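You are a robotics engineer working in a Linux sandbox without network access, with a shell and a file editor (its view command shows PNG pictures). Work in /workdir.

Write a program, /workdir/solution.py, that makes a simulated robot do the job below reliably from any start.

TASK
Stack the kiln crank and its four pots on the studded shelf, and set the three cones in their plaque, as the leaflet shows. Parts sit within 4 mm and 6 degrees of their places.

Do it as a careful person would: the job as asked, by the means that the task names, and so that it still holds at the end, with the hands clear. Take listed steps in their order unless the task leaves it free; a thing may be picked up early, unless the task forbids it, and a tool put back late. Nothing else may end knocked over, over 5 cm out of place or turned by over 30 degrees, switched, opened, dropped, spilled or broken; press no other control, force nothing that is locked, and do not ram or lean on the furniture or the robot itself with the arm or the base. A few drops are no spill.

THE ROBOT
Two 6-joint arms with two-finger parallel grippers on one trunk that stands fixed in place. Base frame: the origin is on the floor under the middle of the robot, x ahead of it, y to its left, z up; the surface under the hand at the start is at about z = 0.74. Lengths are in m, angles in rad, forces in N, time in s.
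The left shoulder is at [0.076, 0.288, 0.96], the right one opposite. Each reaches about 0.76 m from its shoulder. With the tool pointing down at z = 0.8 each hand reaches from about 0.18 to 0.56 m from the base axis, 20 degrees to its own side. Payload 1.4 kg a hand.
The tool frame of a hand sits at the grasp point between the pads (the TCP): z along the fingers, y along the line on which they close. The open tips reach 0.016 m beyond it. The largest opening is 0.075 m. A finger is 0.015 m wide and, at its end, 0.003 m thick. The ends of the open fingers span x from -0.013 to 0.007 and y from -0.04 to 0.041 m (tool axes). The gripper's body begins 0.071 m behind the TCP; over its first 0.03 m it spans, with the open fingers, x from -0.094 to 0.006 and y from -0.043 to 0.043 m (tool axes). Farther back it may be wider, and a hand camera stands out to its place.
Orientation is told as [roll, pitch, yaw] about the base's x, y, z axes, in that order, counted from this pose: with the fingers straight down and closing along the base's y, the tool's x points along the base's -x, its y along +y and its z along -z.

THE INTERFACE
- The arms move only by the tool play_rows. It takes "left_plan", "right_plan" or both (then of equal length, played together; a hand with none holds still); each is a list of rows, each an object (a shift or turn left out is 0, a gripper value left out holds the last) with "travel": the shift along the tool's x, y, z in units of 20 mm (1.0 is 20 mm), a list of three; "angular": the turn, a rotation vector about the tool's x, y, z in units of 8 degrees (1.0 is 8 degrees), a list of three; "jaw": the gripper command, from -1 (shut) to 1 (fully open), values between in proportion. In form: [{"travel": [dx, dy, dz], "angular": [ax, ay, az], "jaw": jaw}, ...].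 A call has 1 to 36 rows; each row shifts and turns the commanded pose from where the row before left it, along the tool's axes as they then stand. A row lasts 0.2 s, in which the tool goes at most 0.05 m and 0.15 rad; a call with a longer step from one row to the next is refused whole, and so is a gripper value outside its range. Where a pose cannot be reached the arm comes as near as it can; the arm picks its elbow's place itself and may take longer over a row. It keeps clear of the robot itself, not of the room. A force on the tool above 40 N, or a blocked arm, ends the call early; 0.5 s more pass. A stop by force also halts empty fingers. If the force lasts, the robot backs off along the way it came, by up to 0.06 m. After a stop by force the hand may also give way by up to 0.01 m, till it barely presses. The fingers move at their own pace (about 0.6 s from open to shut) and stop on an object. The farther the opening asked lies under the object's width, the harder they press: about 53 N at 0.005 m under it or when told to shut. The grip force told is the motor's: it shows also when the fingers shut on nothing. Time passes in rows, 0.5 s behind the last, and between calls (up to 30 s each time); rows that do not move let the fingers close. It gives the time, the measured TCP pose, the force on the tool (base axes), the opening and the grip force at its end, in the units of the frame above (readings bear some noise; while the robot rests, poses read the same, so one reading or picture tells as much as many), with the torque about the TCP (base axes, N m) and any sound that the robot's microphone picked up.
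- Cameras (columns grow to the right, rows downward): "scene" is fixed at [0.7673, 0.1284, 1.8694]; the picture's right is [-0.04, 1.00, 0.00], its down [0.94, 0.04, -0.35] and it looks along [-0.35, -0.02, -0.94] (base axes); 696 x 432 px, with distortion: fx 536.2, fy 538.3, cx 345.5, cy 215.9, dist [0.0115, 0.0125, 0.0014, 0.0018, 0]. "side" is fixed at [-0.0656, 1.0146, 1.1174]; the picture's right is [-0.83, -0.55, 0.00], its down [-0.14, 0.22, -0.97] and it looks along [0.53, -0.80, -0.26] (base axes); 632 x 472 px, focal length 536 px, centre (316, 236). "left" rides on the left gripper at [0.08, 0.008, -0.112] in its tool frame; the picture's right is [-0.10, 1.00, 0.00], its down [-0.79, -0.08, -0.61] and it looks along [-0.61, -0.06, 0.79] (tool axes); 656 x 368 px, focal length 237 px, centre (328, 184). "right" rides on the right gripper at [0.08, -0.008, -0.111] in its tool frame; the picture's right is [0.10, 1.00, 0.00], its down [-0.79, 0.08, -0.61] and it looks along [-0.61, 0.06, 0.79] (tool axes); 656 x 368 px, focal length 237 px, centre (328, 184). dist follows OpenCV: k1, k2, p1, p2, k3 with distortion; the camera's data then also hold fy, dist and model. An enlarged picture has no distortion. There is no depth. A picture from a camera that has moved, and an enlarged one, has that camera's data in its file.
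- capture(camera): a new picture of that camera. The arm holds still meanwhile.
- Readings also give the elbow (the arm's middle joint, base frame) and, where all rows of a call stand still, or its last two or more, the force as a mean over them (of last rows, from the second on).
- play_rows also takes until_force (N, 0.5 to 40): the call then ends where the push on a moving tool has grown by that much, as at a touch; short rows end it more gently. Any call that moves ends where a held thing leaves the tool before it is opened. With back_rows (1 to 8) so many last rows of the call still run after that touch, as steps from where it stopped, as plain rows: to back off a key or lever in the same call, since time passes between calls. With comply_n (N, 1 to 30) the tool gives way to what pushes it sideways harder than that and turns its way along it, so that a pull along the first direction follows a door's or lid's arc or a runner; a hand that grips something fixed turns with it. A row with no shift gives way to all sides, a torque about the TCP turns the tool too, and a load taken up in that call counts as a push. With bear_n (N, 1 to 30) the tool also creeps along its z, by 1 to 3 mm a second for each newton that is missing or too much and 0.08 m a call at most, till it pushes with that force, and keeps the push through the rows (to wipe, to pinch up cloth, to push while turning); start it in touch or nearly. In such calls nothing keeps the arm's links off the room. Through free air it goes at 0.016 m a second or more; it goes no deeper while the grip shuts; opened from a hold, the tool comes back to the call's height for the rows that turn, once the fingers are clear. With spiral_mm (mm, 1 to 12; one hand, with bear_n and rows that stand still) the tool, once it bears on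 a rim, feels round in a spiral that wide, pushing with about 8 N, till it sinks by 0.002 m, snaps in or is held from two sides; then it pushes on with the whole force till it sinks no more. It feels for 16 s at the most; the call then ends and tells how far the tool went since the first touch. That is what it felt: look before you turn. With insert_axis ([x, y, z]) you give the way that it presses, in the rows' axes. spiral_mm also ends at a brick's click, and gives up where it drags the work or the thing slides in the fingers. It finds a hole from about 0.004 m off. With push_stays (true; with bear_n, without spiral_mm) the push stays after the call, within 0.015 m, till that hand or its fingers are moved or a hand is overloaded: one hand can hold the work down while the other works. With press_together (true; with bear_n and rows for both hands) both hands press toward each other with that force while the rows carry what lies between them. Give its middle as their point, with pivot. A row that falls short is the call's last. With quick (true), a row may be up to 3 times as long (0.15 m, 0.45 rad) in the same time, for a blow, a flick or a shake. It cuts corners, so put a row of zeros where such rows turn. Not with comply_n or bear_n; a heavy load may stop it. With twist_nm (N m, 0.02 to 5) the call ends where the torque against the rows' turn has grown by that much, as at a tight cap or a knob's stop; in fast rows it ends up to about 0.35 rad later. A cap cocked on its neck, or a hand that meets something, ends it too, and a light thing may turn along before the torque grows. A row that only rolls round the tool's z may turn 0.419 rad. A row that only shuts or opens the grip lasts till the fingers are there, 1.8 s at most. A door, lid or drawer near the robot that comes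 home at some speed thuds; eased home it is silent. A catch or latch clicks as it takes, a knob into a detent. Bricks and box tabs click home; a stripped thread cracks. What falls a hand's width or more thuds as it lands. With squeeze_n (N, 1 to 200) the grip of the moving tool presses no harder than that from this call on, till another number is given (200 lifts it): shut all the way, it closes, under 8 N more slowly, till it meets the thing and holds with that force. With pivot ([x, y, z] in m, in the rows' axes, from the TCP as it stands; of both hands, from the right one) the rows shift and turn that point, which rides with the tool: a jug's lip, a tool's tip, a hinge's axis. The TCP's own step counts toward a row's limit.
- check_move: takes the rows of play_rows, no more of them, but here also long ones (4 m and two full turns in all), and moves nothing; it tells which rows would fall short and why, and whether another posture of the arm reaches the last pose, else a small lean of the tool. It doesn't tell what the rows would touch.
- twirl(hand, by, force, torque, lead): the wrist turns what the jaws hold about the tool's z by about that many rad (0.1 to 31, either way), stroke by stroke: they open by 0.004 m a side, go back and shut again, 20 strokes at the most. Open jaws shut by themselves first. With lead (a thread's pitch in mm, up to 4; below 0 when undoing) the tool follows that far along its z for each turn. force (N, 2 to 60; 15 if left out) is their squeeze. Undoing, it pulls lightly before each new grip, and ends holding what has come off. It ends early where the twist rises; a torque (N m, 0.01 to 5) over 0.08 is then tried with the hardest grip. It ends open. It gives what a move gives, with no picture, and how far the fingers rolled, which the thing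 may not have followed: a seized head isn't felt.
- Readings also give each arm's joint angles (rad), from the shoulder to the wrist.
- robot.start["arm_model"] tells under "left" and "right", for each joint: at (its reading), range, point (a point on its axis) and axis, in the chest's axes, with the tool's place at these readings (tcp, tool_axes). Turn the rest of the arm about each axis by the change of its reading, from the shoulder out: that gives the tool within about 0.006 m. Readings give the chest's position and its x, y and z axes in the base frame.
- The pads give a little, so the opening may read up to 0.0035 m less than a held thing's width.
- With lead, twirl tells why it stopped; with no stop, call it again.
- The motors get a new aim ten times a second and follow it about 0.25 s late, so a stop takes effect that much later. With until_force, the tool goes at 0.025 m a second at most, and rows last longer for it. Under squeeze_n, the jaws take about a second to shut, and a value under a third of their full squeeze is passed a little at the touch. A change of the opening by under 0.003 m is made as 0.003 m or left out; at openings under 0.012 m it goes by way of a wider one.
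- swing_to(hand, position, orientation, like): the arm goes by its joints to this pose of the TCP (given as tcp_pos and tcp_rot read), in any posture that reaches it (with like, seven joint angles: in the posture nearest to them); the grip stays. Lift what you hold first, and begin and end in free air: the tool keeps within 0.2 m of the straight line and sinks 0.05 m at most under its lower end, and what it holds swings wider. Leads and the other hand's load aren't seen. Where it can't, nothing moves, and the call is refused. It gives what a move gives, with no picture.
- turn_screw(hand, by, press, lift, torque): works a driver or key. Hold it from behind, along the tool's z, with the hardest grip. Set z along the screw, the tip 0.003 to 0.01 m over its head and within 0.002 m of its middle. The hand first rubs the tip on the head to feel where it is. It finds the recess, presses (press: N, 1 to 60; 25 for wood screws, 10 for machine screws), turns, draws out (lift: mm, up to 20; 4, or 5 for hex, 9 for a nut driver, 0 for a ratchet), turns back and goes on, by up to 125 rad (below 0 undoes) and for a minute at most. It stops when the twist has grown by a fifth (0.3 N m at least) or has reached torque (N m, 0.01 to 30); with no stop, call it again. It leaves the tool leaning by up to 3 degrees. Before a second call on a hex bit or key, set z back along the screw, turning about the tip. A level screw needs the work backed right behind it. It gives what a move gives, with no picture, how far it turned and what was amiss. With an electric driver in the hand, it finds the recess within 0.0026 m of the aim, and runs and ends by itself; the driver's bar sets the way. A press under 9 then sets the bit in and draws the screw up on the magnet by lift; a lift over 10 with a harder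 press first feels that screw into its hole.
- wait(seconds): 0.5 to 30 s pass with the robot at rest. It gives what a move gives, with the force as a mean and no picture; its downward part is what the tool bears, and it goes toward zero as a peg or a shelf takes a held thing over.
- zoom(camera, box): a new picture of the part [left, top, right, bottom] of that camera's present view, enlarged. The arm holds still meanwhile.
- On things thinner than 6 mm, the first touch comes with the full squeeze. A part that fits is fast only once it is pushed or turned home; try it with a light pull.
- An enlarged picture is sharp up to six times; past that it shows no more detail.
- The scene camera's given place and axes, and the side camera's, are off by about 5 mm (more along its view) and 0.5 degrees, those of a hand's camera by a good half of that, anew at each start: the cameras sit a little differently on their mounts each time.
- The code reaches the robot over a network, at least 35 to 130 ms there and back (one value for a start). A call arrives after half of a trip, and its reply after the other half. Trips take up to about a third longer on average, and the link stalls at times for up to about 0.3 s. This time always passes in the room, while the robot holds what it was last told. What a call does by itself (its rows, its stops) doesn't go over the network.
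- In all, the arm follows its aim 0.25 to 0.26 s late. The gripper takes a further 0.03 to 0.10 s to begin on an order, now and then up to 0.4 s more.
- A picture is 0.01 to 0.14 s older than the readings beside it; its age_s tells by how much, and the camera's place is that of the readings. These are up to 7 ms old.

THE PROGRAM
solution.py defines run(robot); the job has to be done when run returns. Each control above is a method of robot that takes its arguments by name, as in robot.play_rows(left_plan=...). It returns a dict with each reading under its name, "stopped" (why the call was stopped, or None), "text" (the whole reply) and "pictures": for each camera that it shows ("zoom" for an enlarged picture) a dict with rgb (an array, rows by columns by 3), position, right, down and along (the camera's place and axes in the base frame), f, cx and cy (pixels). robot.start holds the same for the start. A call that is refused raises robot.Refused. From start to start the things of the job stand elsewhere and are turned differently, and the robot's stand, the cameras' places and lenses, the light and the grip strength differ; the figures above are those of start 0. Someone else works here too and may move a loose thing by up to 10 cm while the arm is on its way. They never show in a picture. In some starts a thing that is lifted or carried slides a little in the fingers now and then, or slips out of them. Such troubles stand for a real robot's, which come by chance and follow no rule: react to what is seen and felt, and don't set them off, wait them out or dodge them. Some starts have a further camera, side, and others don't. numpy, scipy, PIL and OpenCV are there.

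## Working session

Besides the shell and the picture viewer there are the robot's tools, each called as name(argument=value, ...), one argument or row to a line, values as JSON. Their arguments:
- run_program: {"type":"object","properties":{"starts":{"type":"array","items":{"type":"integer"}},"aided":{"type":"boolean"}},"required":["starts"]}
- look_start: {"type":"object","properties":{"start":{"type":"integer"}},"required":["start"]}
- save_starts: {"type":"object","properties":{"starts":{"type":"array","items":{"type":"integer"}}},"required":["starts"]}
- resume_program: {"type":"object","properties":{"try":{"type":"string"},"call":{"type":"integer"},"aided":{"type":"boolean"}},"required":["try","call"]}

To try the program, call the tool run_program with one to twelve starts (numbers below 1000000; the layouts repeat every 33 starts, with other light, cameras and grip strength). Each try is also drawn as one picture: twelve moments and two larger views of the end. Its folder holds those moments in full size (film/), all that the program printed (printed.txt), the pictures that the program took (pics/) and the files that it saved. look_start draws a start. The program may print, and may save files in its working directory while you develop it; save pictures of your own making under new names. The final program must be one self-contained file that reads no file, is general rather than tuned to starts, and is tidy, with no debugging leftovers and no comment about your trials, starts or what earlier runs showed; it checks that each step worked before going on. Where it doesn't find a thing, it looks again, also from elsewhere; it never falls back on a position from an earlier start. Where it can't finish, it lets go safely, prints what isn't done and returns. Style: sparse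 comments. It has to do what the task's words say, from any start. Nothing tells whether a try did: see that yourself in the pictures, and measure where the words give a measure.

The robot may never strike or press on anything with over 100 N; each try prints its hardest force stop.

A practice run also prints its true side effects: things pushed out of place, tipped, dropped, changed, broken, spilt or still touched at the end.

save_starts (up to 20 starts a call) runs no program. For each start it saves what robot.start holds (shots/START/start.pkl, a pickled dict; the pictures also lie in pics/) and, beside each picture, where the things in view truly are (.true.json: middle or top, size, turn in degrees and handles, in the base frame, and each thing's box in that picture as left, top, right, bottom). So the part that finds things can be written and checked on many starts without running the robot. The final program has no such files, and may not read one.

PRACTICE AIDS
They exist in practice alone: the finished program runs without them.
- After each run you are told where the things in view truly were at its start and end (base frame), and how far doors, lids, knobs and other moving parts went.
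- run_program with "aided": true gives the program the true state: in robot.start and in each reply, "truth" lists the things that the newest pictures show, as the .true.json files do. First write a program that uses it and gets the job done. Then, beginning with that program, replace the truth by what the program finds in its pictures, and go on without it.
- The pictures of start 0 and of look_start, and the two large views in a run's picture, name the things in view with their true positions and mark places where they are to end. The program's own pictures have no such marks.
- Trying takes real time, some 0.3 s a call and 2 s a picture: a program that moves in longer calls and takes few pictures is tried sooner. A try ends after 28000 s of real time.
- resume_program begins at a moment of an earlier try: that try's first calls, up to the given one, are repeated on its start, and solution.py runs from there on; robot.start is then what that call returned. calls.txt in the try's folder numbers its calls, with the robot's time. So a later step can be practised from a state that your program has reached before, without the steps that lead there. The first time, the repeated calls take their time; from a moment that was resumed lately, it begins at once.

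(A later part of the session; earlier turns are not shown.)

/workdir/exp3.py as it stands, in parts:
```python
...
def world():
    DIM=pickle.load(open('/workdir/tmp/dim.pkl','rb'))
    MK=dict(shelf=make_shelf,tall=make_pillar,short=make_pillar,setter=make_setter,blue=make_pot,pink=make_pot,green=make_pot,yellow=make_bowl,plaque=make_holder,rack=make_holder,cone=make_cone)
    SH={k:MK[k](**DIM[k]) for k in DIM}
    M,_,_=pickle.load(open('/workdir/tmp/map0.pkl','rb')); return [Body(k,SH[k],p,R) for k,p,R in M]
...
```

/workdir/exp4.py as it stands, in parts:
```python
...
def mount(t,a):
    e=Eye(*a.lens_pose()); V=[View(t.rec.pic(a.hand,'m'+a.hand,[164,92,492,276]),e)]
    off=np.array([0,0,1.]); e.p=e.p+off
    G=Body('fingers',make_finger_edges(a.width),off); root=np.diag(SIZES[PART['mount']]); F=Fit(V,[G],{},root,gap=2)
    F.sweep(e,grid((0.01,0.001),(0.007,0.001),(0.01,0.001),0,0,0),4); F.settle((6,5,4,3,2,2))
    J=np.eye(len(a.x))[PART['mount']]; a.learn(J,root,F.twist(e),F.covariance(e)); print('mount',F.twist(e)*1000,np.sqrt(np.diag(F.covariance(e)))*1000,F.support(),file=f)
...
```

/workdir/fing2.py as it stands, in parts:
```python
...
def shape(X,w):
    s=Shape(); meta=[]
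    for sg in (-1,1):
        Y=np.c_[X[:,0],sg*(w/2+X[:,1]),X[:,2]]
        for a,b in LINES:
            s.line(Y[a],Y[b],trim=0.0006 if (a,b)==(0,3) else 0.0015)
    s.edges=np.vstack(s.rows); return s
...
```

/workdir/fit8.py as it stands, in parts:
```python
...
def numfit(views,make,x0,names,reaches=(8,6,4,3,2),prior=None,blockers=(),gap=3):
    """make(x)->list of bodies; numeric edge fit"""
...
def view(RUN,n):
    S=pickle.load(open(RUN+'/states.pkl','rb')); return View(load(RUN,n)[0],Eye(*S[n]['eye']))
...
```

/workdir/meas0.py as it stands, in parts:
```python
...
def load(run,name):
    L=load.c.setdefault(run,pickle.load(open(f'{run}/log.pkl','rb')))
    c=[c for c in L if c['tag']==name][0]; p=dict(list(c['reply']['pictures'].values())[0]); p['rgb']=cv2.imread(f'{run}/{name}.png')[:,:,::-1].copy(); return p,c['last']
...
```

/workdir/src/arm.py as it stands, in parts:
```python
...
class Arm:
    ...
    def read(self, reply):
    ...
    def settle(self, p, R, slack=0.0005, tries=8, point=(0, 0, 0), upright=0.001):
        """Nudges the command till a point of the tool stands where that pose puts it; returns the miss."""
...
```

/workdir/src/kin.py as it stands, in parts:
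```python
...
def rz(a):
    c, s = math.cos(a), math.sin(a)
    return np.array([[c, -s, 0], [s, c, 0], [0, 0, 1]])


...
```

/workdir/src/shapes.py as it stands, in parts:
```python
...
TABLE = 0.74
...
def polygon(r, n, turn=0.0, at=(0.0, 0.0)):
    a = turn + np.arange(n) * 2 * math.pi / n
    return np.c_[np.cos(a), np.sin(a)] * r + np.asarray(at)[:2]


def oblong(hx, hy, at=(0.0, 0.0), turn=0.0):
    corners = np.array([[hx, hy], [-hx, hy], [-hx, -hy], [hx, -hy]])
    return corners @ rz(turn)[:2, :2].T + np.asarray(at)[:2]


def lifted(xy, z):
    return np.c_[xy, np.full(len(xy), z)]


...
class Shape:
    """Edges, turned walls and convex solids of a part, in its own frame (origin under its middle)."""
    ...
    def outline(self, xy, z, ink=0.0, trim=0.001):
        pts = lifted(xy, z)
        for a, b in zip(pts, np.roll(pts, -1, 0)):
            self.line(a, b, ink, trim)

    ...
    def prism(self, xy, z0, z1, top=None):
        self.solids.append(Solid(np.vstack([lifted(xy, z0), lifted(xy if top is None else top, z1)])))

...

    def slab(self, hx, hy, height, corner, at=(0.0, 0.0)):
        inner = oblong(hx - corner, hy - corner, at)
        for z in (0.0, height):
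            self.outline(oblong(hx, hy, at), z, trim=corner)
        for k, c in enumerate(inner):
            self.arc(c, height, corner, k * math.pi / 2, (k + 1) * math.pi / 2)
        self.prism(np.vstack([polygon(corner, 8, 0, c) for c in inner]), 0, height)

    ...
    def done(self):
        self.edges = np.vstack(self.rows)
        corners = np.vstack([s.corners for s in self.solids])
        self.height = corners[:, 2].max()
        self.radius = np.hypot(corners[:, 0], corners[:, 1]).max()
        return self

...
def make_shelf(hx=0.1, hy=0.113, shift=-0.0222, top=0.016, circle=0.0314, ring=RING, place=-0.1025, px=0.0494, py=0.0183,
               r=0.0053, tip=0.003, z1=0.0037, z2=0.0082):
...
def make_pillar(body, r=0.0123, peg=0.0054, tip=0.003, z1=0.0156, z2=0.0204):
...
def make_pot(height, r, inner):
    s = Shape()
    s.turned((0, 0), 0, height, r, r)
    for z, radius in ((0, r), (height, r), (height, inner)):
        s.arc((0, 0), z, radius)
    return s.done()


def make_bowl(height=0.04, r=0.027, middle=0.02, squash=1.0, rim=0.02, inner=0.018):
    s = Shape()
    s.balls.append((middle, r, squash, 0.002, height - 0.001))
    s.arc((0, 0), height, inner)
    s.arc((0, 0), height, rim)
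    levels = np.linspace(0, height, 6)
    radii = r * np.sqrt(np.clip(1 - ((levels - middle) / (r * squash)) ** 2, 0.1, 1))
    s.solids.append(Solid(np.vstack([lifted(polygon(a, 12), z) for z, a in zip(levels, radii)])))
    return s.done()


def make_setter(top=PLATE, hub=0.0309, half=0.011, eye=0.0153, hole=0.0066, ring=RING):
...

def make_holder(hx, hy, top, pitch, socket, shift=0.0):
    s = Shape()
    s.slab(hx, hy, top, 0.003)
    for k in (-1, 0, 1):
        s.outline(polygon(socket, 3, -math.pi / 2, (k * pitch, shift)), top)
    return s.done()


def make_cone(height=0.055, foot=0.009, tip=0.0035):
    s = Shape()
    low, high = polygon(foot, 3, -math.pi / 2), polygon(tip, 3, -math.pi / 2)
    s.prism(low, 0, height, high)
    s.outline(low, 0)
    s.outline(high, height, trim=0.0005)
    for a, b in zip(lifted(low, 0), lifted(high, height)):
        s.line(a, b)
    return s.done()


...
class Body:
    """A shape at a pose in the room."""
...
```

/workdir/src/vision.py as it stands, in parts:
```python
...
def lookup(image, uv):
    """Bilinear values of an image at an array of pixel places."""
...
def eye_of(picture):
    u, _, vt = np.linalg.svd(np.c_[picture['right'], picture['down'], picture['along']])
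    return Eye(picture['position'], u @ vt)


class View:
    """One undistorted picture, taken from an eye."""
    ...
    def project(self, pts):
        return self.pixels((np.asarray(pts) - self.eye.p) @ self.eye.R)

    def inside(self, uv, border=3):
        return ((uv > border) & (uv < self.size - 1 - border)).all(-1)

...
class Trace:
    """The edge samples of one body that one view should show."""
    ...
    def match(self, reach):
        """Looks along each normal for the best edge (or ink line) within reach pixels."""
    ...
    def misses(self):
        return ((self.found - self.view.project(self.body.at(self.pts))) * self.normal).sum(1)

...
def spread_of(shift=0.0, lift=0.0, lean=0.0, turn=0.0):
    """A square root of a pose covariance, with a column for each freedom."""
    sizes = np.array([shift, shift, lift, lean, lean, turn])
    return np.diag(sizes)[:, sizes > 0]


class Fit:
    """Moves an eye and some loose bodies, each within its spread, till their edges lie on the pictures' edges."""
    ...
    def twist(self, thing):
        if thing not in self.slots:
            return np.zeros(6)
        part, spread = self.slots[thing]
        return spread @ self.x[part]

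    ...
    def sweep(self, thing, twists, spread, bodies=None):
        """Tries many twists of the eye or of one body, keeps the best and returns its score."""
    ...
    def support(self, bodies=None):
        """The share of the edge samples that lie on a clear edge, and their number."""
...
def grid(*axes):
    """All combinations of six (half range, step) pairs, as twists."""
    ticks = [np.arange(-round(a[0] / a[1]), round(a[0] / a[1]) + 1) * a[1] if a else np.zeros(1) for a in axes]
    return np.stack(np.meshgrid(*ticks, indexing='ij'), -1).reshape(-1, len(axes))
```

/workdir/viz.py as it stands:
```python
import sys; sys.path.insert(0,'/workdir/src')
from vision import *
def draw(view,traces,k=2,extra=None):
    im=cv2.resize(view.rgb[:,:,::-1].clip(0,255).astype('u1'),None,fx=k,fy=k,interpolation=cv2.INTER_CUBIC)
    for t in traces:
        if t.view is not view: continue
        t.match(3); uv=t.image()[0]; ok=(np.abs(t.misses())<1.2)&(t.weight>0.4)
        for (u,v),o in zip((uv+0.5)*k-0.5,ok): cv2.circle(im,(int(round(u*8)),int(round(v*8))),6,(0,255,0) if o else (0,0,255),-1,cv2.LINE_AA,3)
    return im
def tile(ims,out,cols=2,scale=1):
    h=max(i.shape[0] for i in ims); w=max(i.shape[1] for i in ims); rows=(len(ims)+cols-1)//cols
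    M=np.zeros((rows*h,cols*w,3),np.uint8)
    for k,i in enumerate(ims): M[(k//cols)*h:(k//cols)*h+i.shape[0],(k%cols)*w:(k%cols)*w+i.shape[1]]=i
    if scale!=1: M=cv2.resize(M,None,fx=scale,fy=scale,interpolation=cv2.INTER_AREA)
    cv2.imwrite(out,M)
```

View /workdir/tmp/m1.png

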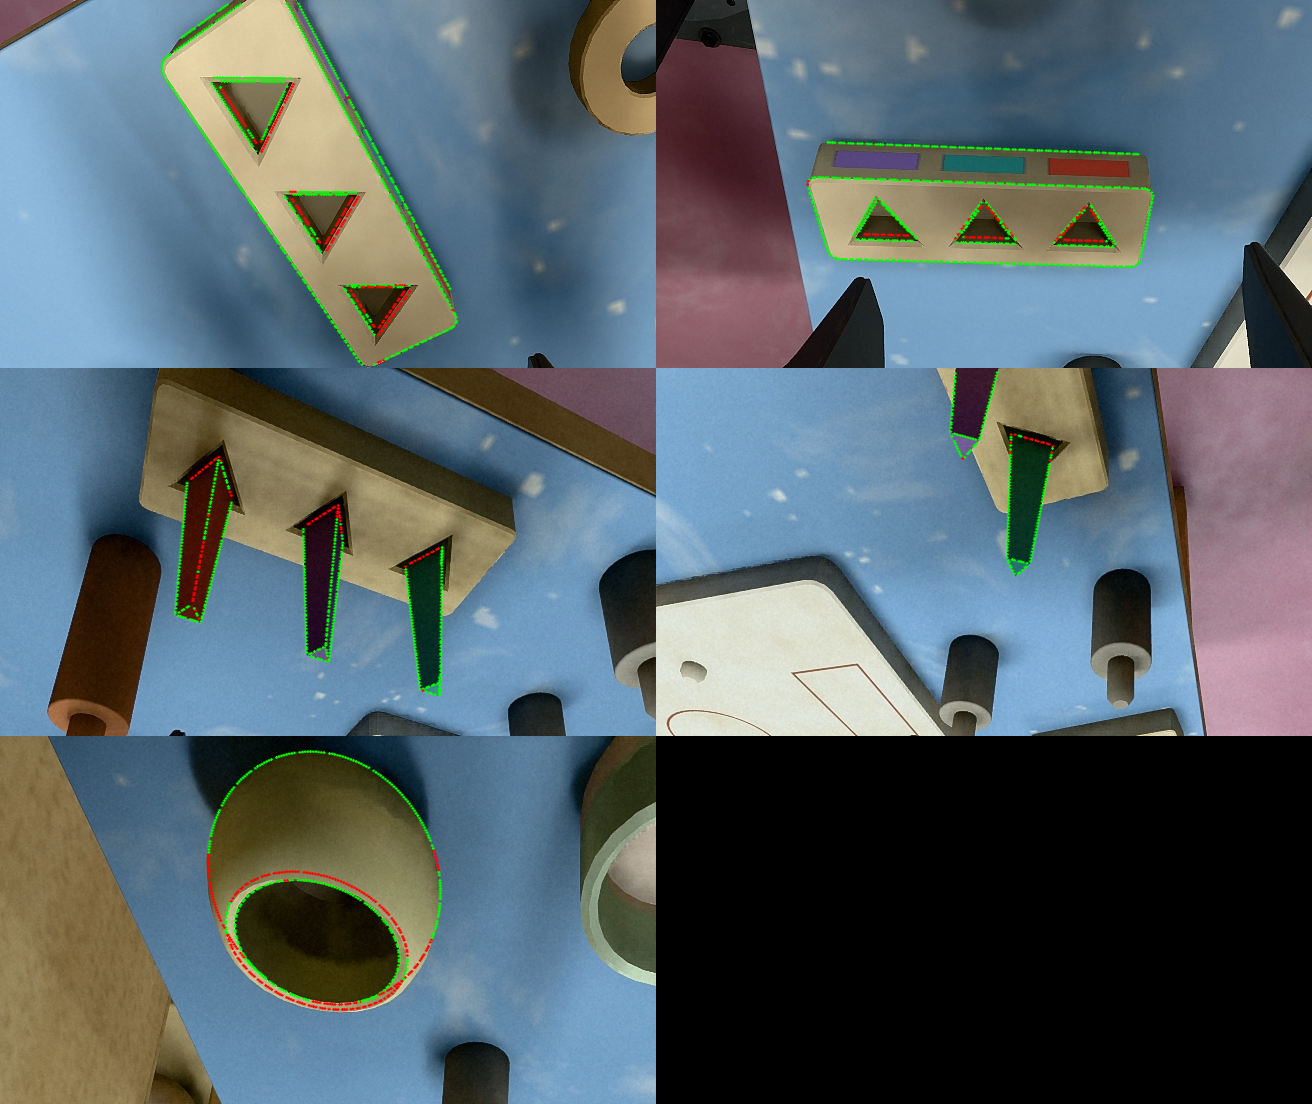

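```bash
cd /workdir && cat > fit8b.py <<'E'
from fit8 import *
RUN='runs/008_start0'; ims=[]
M,ep,eR=pickle.load(open('tmp/map0.pkl','rb')); K={k:(p,R) for k,p,R in M}
def holder(hx,hy,top,pitch,s0,s1,ch,shift,floor=0.005,s2=0.0105):
    s=Shape(); s.slab(hx,hy,top,0.003)
    for k in(-1,0,1):
        s.outline(polygon(s0,3,-math.pi/2,(k*pitch,shift)),top); s.outline(polygon(s1,3,-math.pi/2,(k*pitch,shift)),top-ch)
    s.done(); s.solids=[]; s.prism(oblong(hx,hy),0,top-ch-0.0003); return s
d=[0.045,0.015,0.0153,0.028,0.0128,0.0106,0.0012,0.002]; V=[]
for n in('plaque0','plaque1','pillar'):
    v=view(RUN,n); p,R=K['plaque']; b=Body('p',holder(*d),p,R); Fit([v],[b],{},spread_of(0.001,0.001,0.002,0.002)).settle((6,4,3,2)); V.append(v)
x,im=numfit(V,lambda x:[Body('p',holder(*x),p,R)],d,'hx hy top pitch s0 s1 ch shift'.split(),(3,3,2,2),prior=[0.0001,0.0003,0.0003,0.0002,0.001,0.001,0.001,0.001]); 
ims+=[cv2.resize(im[0][40:224,170:498],None,fx=2,fy=2),cv2.resize(im[1][110:294,160:488],None,fx=2,fy=2)]
p,R=K['yellow']; V=[view(RUN,'yellow'),view(RUN,'R3'),view(RUN,'R2'),View(load('runs/006_start0','tile0')[0],Eye(ep,eR))]
pic=load(RUN,'cones2')[0]; v=View(pic,eye_of(pic))
from exp3 import world
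B=[b for b in world() if b.kind!='yellow']; F=Fit([v],B,{},spread_of(0.005,0.005,0.009,0.009)); F.sweep(v.eye,grid(0,0,0,(0.03,0.002),(0.03,0.002),(0.03,0.002)),8); F.settle((10,8,6,4,3,2)); print(F.support()); V.append(v)
x,im=numfit(V,lambda x:[Body('y',make_bowl(*x[:6]),p+[x[6],x[7],0])],[0.041,0.0276,0.022,1.0,0.0215,0.019,0,0],'h r m sq rim inner x y'.split(),(8,6,6,4,4,3,3,2,2),prior=[0.002,0.002,0.002,0.1,0.002,0.002,0.001,0.001],blockers=B); ims+=[im[0],cv2.resize(im[-1][:184,300:628],None,fx=2,fy=2)]
tile(ims,'tmp/m1.png')
E
python fit8b.py
```

```text
{'hx': (44.97, 0.02), 'hy': (15.02, 0.01), 'top': (15.29, 0.02), 'pitch': (28.1, 0.03), 's0': (12.96, 0.04), 's1': (10.44, 0.04), 'ch': (0.9, 0.06), 'shift': (2.04, 0.02)}
(np.float32(0.74981475), 1217)
{'h': (41.31, 0.05), 'r': (27.97, 0.03), 'm': (23.11, 0.07), 'sq': (1034.02, 5.92), 'rim': (21.27, 0.03), 'inner': (19.19, 0.06), 'x': (-0.18, 0.05), 'y': (-0.15, 0.02)}
```

View /workdir/tmp/m1.png

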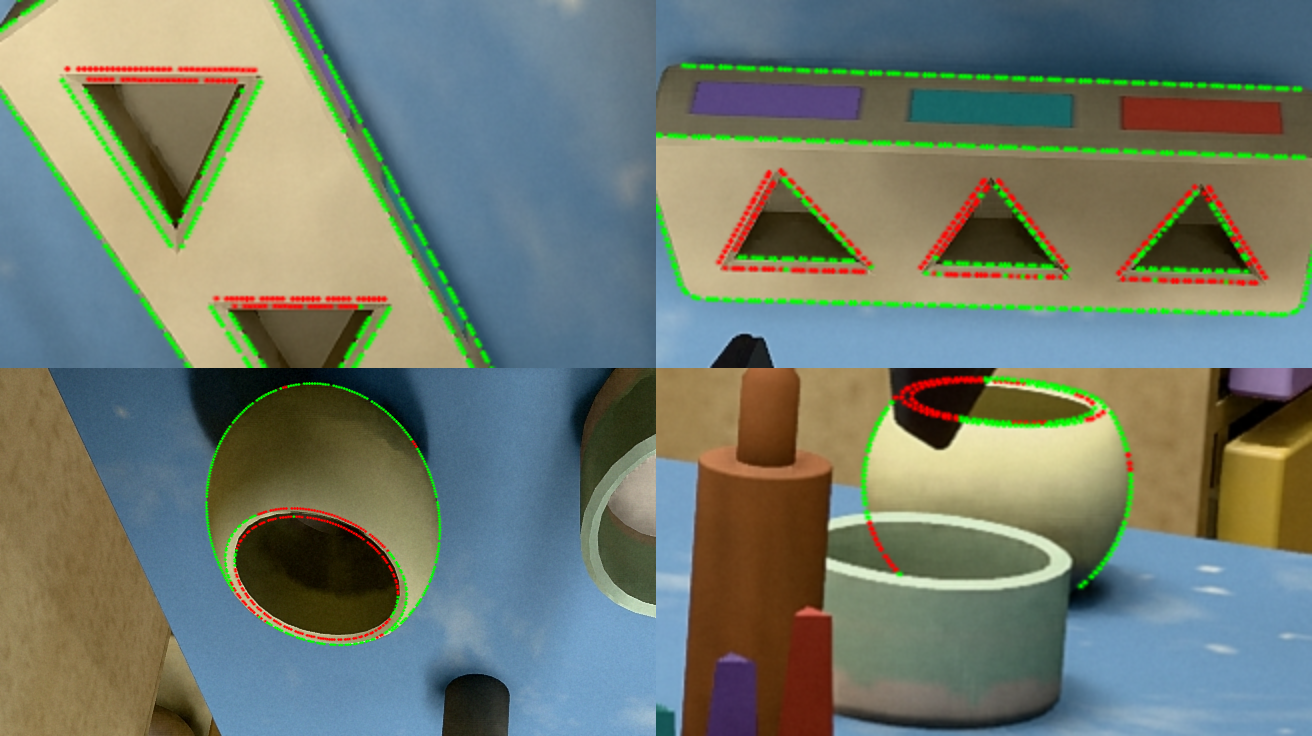

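```bash
cd /workdir
python - <<'E'
s=open('/workdir/src/shapes.py').read()
s=s.replace("def make_bowl(height=0.04, r=0.027, middle=0.02, squash=1.0, rim=0.02, inner=0.018)","def make_bowl(height=0.0418, r=0.028, middle=0.0233, squash=1.03, rim=0.0212, inner=0.019)")
s=s.replace("def make_cone(height=0.055, foot=0.009, tip=0.0035)","def make_cone(height=0.06, foot=0.0086, tip=0.0038)")
s=s.replace("""    s.slab(hx, hy, top, 0.003)
    for k in (-1, 0, 1):
        s.outline(polygon(socket, 3, -math.pi / 2, (k * pitch, shift)), top)
""","""    s.slab(hx, hy, top, 0.003, dip=0.0008)
    for k in (-1, 0, 1):
        s.outline(polygon(socket, 3, -math.pi / 2, (k * pitch, shift)), top - 0.0008)
""").replace("shift=0.0):\n    s = Shape()\n    s.slab(hx, hy, top, 0.003","shift=0.002):\n    s = Shape()\n    s.slab(hx, hy, top, 0.003")
s=s.replace("def slab(self, hx, hy, height, corner, at=(0.0, 0.0)):","def slab(self, hx, hy, height, corner, at=(0.0, 0.0), dip=0.0):").replace("for c in inner]), 0, height)","for c in inner]), 0, height - dip)")
s+='''

SHAPES = {
    'shelf': make_shelf(), 'setter': make_setter(), 'tall': make_pillar(0.07), 'short': make_pillar(0.04),
    'blue': make_pot(0.056, 0.0269, 0.0226), 'pink': make_pot(0.03, 0.0279, 0.0237), 'yellow': make_bowl(),
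    'plaque': make_holder(0.045, 0.015, 0.0153, 0.028, 0.01045), 'rack': make_holder(0.055, 0.02, 0.0156, 0.036, 0.0119),
    'red': make_cone(),
}
SHAPES.update(green=SHAPES['pink'], teal=SHAPES['red'], purple=SHAPES['red'])
'''
open('/workdir/src/shapes.py','w').write(s)
E
cat > truth.py <<'E'
from devlib import *
from viz import *
import json
NAMES={'studded kiln shelf':'shelf','blue sake cup':'blue','tall crank pillar':'tall','short crank pillar':'short','three-armed setter':'setter','pink ramekin':'pink','green ramekin':'green'}
def bodies_of(things):
    out=[]
    for t in things:
        k=NAMES.get(t['name'])
        if not k: continue
        R=rz(np.radians(t['turn_deg'] if 'turn_deg' in t else t['turn'])); p=np.array(t['centre'],float); p[2]=TABLE
        p=p+R@{'shelf':[0,0.0222,0],'setter':[0,-0.018,0]}.get(k,[0,0,0]); out.append(Body(k,SHAPES[k],p,R))
    return out
def truth(s):
    seen={}
    for c in('scene','side','left','right'):
        try:
            for t in json.load(open(f'shots/{s}/pics/000_{c}.true.json'))['things']: seen[(t['name'],tuple(t['centre']))]=t
        except FileNotFoundError: pass
    return bodies_of(seen.values())
def undist(p,k=1):
    p=dict(p)
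    K=np.array([[p['f'],0,p['cx']-0.5],[0,p.get('fy',p['f']),p['cy']-0.5],[0,0,1]]); K2=np.array([[p['f']*k,0,p['cx']*k-0.5],[0,p['f']*k,p['cy']*k-0.5],[0,0,1]]); h,w=p['rgb'].shape[:2]
    m=cv2.initUndistortRectifyMap(K,np.array(p.get('dist',[0]*5),float),None,K2,(int(w*k),int(h*k)),cv2.CV_32FC1)
    p['rgb']=cv2.remap(p['rgb'],*m,cv2.INTER_CUBIC); p['f']*=k; p['cx']*=k; p['cy']*=k
    return p
def start(s): return pickle.load(open(f'shots/{s}/start.pkl','rb'))
if __name__=='__main__':
    print(json.load(open('shots/3/pics/000_scene.true.json'))['things'][1])
    E={}
    for s in range(33):
        B=truth(s); p=undist(start(s)['pictures']['scene'],2); v=View(p,eye_of(p)); F=Fit([v],B,{},spread_of(0.008,0.012,0.012,0.012))
        F.sweep(v.eye,grid(0,0,(0.02,0.02),(0.03,0.0025),(0.03,0.0025),(0.03,0.015)),3); F.settle((6,4,4,3,2)); E[s]=(v.eye.p,v.eye.R); print(s,len(B),(F.twist(v.eye)*1000).round(0),'%.2f'%F.support()[0],end='\n' if s%2 else ' | ')
    pickle.dump(E,open('tmp/eyes.pkl','wb'))
E
python truth.py
```

```text
{'name': 'blue sake cup', 'centre': [0.603, -0.308, 0.768], 'size': [0.054, 0.052, 0.056], 'yaw': -88.0, 'tilt': 0, 'foot_top_z': [0.74, 0.796], 'box': [236, 115, 258, 138]}Traceback (most recent call last):
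  File "/workdir/truth.py", line 31, in <module>
    B=truth(s); p=undist(start(s)['pictures']['scene'],2); v=View(p,eye_of(p)); F=Fit([v],B,{},spread_of(0.008,0.012,0.012,0.012))
  File "/workdir/truth.py", line 19, in truth
    return bodies_of(seen.values())
  File "/workdir/truth.py", line 10, in bodies_of
    R=rz(np.radians(t['turn_deg'] if 'turn_deg' in t else t['turn'])); p=np.array(t['centre'],float); p[2]=TABLE
                                                          ~^^^^^^^^
KeyError: 'turn'
```

```bash
cd /workdir && sed -i "s/t\['turn_deg'\] if 'turn_deg' in t else t\['turn'\]/t['yaw']/" truth.py && time python truth.py
```

```text
{'name': 'blue sake cup', 'centre': [0.603, -0.308, 0.768], 'size': [0.054, 0.052, 0.056], 'yaw': -88.0, 'tilt': 0, 'foot_top_z': [0.74, 0.796], 'box': [236, 115, 258, 138]}
0 16 [ -3.  -1.   3. -18.   3.   2.] 0.83 | 1 16 [-1. -3. -6.  4. -9. -7.] 0.83
2 16 [ -2.   1.  10.   3.  -2. -10.] 0.84 | 3 16 [ 0.  1.  7. -4. -4.  5.] 0.75
4 16 [-2.  6.  1. -5. -6. -2.] 0.76 | 5 16 [ 6. -9. -1.  1. 14. -1.] 0.59
6 16 [ 4.  7. -1. -3.  6. -1.] 0.85 | 7 16 [-2.  0.  2.  4.  4. -7.] 0.56
8 16 [-1. -3.  2. 12. -4.  3.] 0.67 | 9 16 [ -5.  -5.  10.  -5. -11.  -7.] 0.82
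10 16 [-2.  5. -8. -4. -1.  1.] 0.83 | 11 16 [  2.   0.  -2.  10.  -5. -16.] 0.83
12 16 [ 1. -9. -4.  1.  4.  2.] 0.77 | 13 16 [-2. -8. -1.  1.  8. -6.] 0.72
14 16 [-3. -6.  9.  3. -4. -4.] 0.72 | 15 16 [  7.  -1.  11. -12.   5. -11.] 0.82
16 16 [-5.  4.  2. -5. -3.  4.] 0.75 | 17 16 [-1.  4. -1.  7. -2.  1.] 0.77
18 16 [-0. -2. -4.  3. -7. -1.] 0.64 | 19 16 [ 1. -2.  5. 10. -0. -2.] 0.77
20 16 [-1.  1.  9. -4. -2. -1.] 0.68 | 21 16 [-5. -2. -0.  1.  7. 11.] 0.82
22 16 [  7.   0.  -1. -11.   1.  -9.] 0.53 | 23 16 [ 1.  1.  4.  3. -4. -4.] 0.80
24 16 [ -3.   1.   1.  -4. -10.  -7.] 0.85 | 25 16 [ 1. -6.  1.  5.  7.  1.] 0.71
26 16 [ 3.  2. -3.  6.  2.  1.] 0.70 | 27 16 [ 5. -4.  7.  4.  2. -2.] 0.62
28 16 [-1.  6. -5. -6.  3. -5.] 0.75 | 29 16 [ 5.  6.  2.  1. -5. -5.] 0.79
30 16 [-1. -1. -2. -1. 12.  1.] 0.67 | 31 16 [ 3. -3. -1.  9. -5.  0.] 0.72
32 16 [ 7. -4.  3. -1.  1. -8.] 0.83 | 
real	0m59.269s
user	0m45.523s
sys	0m15.264s
```

```bash
cd /workdir && cat > col.py <<'E'
from truth import *
from collections import defaultdict
Z=defaultdict(set)
for s in range(33):
    for t in json.load(open(f'shots/{s}/pics/000_scene.true.json'))['things']: Z[t['name']].add(tuple(t['size']))
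for k,v in Z.items(): print(k,v)
E=pickle.load(open('tmp/eyes.pkl','rb')); ims=[]; T=[]
for s in range(33):
    B=truth(s); p=undist(start(s)['pictures']['scene'],1); v=View(p,Eye(*E[s])); sh=[b for b in B if b.kind=='shelf'][0]
    xs=np.arange(0.2,-0.27,-0.002); ys=np.arange(0.2,-0.58,-0.002); P=np.stack(np.meshgrid(xs,ys,indexing='ij'),-1); P=np.concatenate([P+sh.p[:2],np.full(P.shape[:2]+(1,),0.755)],-1)
    im=lookup(v.rgb,v.project(P)); c=im.reshape(-1,3); m=c[(c[:,2]>c[:,0]*1.15)&(c[:,2]>50)]; t=np.median(m,0); T.append(t)
    ims.append((im*[90,140,185]/t).clip(0,255)[:,:,::-1].astype('u1'))
print(np.array(T).round().astype(int).tolist())
tile(ims[:20],'tmp/m1.png',4)
E
python col.py
```

```text
studded kiln shelf {(0.2, 0.226, 0.024)}
blue sake cup {(0.054, 0.052, 0.056)}
tall crank pillar {(0.025, 0.025, 0.09)}
three-armed setter {(0.155, 0.138, 0.012)}
pink ramekin {(0.056, 0.054, 0.03)}
short crank pillar {(0.025, 0.025, 0.06)}
green ramekin {(0.056, 0.054, 0.03)}
[[131, 168, 195], [133, 187, 226], [105, 131, 155], [109, 146, 173], [101, 136, 160], [100, 133, 153], [126, 170, 202], [108, 145, 171], [102, 138, 163], [148, 185, 211], [103, 141, 167], [120, 171, 214], [121, 154, 175], [91, 133, 162], [120, 156, 173], [120, 153, 180], [117, 159, 194], [108, 148, 171], [89, 144, 182], [82, 121, 153], [107, 136, 149], [123, 169, 206], [83, 113, 139], [131, 160, 183], [101, 141, 166], [130, 146, 154], [94, 129, 148], [116, 155, 181], [110, 153, 185], [90, 125, 151], [99, 135, 160], [99, 140, 169], [123, 157, 180]]
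```

View /workdir/tmp/m1.png

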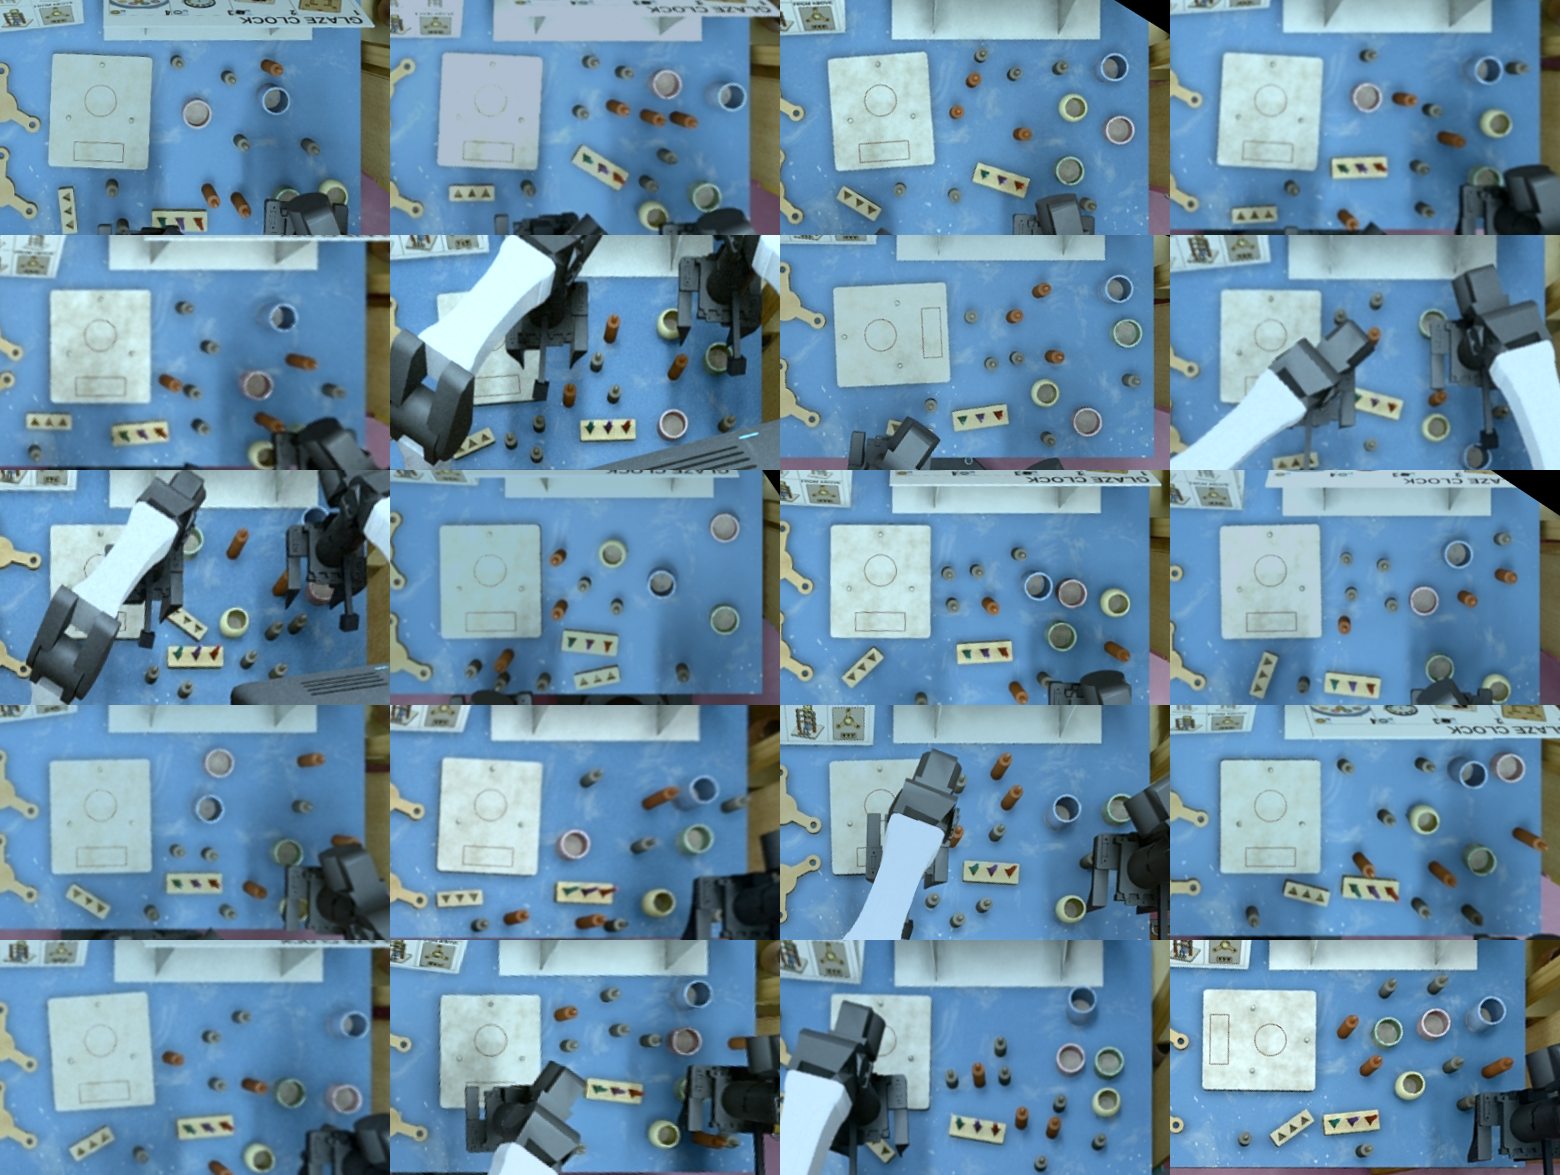

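```bash
cd /workdir && cat > col2.py <<'E'
from truth import *
from collections import defaultdict
E=pickle.load(open('tmp/eyes.pkl','rb'))
PR={'shelf':lifted(np.vstack([oblong(0.08,0.09,(0,-0.02)),oblong(0.045,0.01,(0,0.03)),oblong(0.01,0.01)]),0.016),'setter':lifted(np.vstack([polygon(0.018,6),polygon(0.046,3,math.pi/2)]),0.012),
 'tall':np.outer([0.015,0.03,0.045,0.06,0.07],UP),'short':np.outer([0.01,0.02,0.03,0.04],UP),'blue':lifted(polygon(0.0248,10),0.056),'pink':lifted(polygon(0.0258,10),0.03),'yellow':lifted(polygon(0.0235,10),0.038),
 'plaque':lifted(np.vstack([oblong(0.014,0.008),oblong(0.04,0.009)]),0.0153),'rack':lifted(np.vstack([oblong(0.018,0.013),oblong(0.05,0.013)]),0.0156),'red':np.outer([0.02,0.03,0.04,0.05],UP)}
PR.update(green=PR['pink'],teal=PR['red'],purple=PR['red'])
def feats(c): c=np.log(c+12); return np.c_[c[:,0]-c[:,1],c[:,2]-c[:,1],c[:,1]]
def tablecol(v,B):
    sh=[b for b in B if b.kind=='shelf'][0]; P=np.stack(np.meshgrid(np.arange(-0.2,0.12,0.01),np.arange(-0.48,0.5,0.01)),-1).reshape(-1,2)+sh.p[:2]; uv=v.project(lifted(P,TABLE)); c=lookup(v.rgb,uv[v.inside(uv)]); f=feats(c); m=f[(f[:,1]-f[:,0]>0.15)&(f[:,2]>3.9)]; return np.median(m,0),m
S=defaultdict(list)
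def add(v,B,tag):
    t,m=tablecol(v,B); S['table',tag].append(m[::30]-t); S['abs',tag].append(t[None])
    for b in B:
        W=b.at(PR[b.kind]); uv=v.project(W)
        if not v.inside(uv).all(): continue
        tr=Trace(v,b,B,2); tr.match(2)
        if len(tr.pts) and (tr.weight*(np.abs(tr.misses())<1)).mean()>0.55: S[b.kind,tag].append(np.median(feats(lookup(v.rgb,uv)),0)[None]-t)
for s in range(33):
    B=truth(s); st=start(s); p=undist(st['pictures']['scene'],2); add(View(p,Eye(*E[s])),B,'scene')
M,ep,eR=pickle.load(open('tmp/map0.pkl','rb')); B=[Body(k,SHAPES[k],p,R) for k,p,R in M]; rack=[b for b in B if b.kind=='rack'][0]
B+=[Body(k,SHAPES[k],rack.at([x,0.002,0.005]),rack.R) for k,x in(('red',0.036),('purple',0),('teal',-0.036))]
from fit8 import view
for n in 'L0 L1 L2 L3 L4 L5 L6 R0 R1 R2 R3 R4 R5'.split(): add(view('runs/008_start0',n),B,'hand')
np.set_printoptions(precision=2)
for k in sorted(S): a=np.vstack(S[k]); print(k,len(a),np.median(a,0),np.percentile(a,3,0),np.percentile(a,97,0))
E
python col2.py
```

```text
('abs', 'hand') 13 [-0.27  0.17  5.16] [-0.29  0.17  5.09] [-0.26  0.19  5.21]
('abs', 'scene') 33 [-0.29  0.16  5.09] [-0.35  0.1   4.97] [-0.19  0.23  5.27]
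('blue', 'hand') 6 [ 0.14 -0.1   0.24] [ 0.13 -0.12  0.13] [ 0.17 -0.08  0.26]
('blue', 'scene') 26 [ 0.13 -0.08  0.17] [ 0.11 -0.12 -0.1 ] [ 0.17 -0.06  0.3 ]
('green', 'hand') 5 [ 0.2  -0.33  0.02] [ 0.18 -0.73 -0.67] [ 0.64 -0.31  0.23]
('green', 'scene') 27 [ 0.19 -0.27  0.17] [ 0.16 -0.31 -0.15] [ 0.22 -0.23  0.37]
('pink', 'hand') 6 [ 0.34 -0.2   0.28] [ 0.33 -0.21  0.14] [ 0.36 -0.19  0.31]
('pink', 'scene') 26 [ 0.33 -0.18  0.21] [ 0.29 -0.2   0.01] [ 0.38 -0.15  0.39]
('plaque', 'hand') 6 [ 0.33 -0.37  0.11] [ 0.3  -0.42 -0.54] [ 0.37 -0.34  0.26]
('purple', 'hand') 7 [ 0.65  0.25 -1.12] [-0.23 -0.11 -1.89] [ 1.03  0.48 -0.63]
('rack', 'hand') 6 [ 0.35 -0.43  0.24] [ 0.34 -0.47  0.02] [ 0.37 -0.39  0.27]
('red', 'hand') 7 [ 1.22 -0.69 -1.28] [ 0.27 -0.98 -1.85] [ 1.38 -0.14 -0.77]
('setter', 'hand') 14 [ 0.41 -0.46  0.15] [ 0.36 -0.54 -0.16] [ 0.43 -0.44  0.19]
('setter', 'scene') 94 [ 0.41 -0.5   0.19] [ 0.37 -0.53  0.13] [ 0.44 -0.45  0.25]
('shelf', 'hand') 8 [ 0.28 -0.26  0.32] [ 0.25 -0.28  0.29] [ 0.29 -0.24  0.33]
('shelf', 'scene') 20 [ 0.28 -0.27  0.34] [ 0.24 -0.28  0.24] [ 0.31 -0.2   0.44]
('short', 'hand') 41 [ 0.29 -0.31 -0.82] [ 0.25 -0.46 -1.35] [ 0.33 -0.26 -0.52]
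('short', 'scene') 177 [ 0.3  -0.32 -0.41] [ 0.27 -0.44 -0.81] [ 0.34 -0.28 -0.19]
('table', 'hand') 466 [ 0. -0. -0.] [-0.05 -0.1  -0.52] [0.12 0.02 0.13]
('table', 'scene') 2271 [-0.  0. -0.] [-0.07 -0.1  -0.43] [0.12 0.03 0.11]
('tall', 'hand') 24 [ 0.76 -0.92 -0.98] [ 0.23 -1.22 -1.53] [ 0.82 -0.15 -0.47]
('tall', 'scene') 85 [ 0.73 -0.83 -0.7 ] [ 0.66 -1.07 -0.9 ] [ 0.78 -0.6  -0.35]
('teal', 'hand') 7 [-0.67 -0.38 -0.81] [-0.86 -0.56 -1.08] [-0.57 -0.2  -0.53]
('yellow', 'hand') 4 [ 0.3  -0.45  0.16] [ 0.29 -0.46 -0.02] [ 0.32 -0.44  0.2 ]
```

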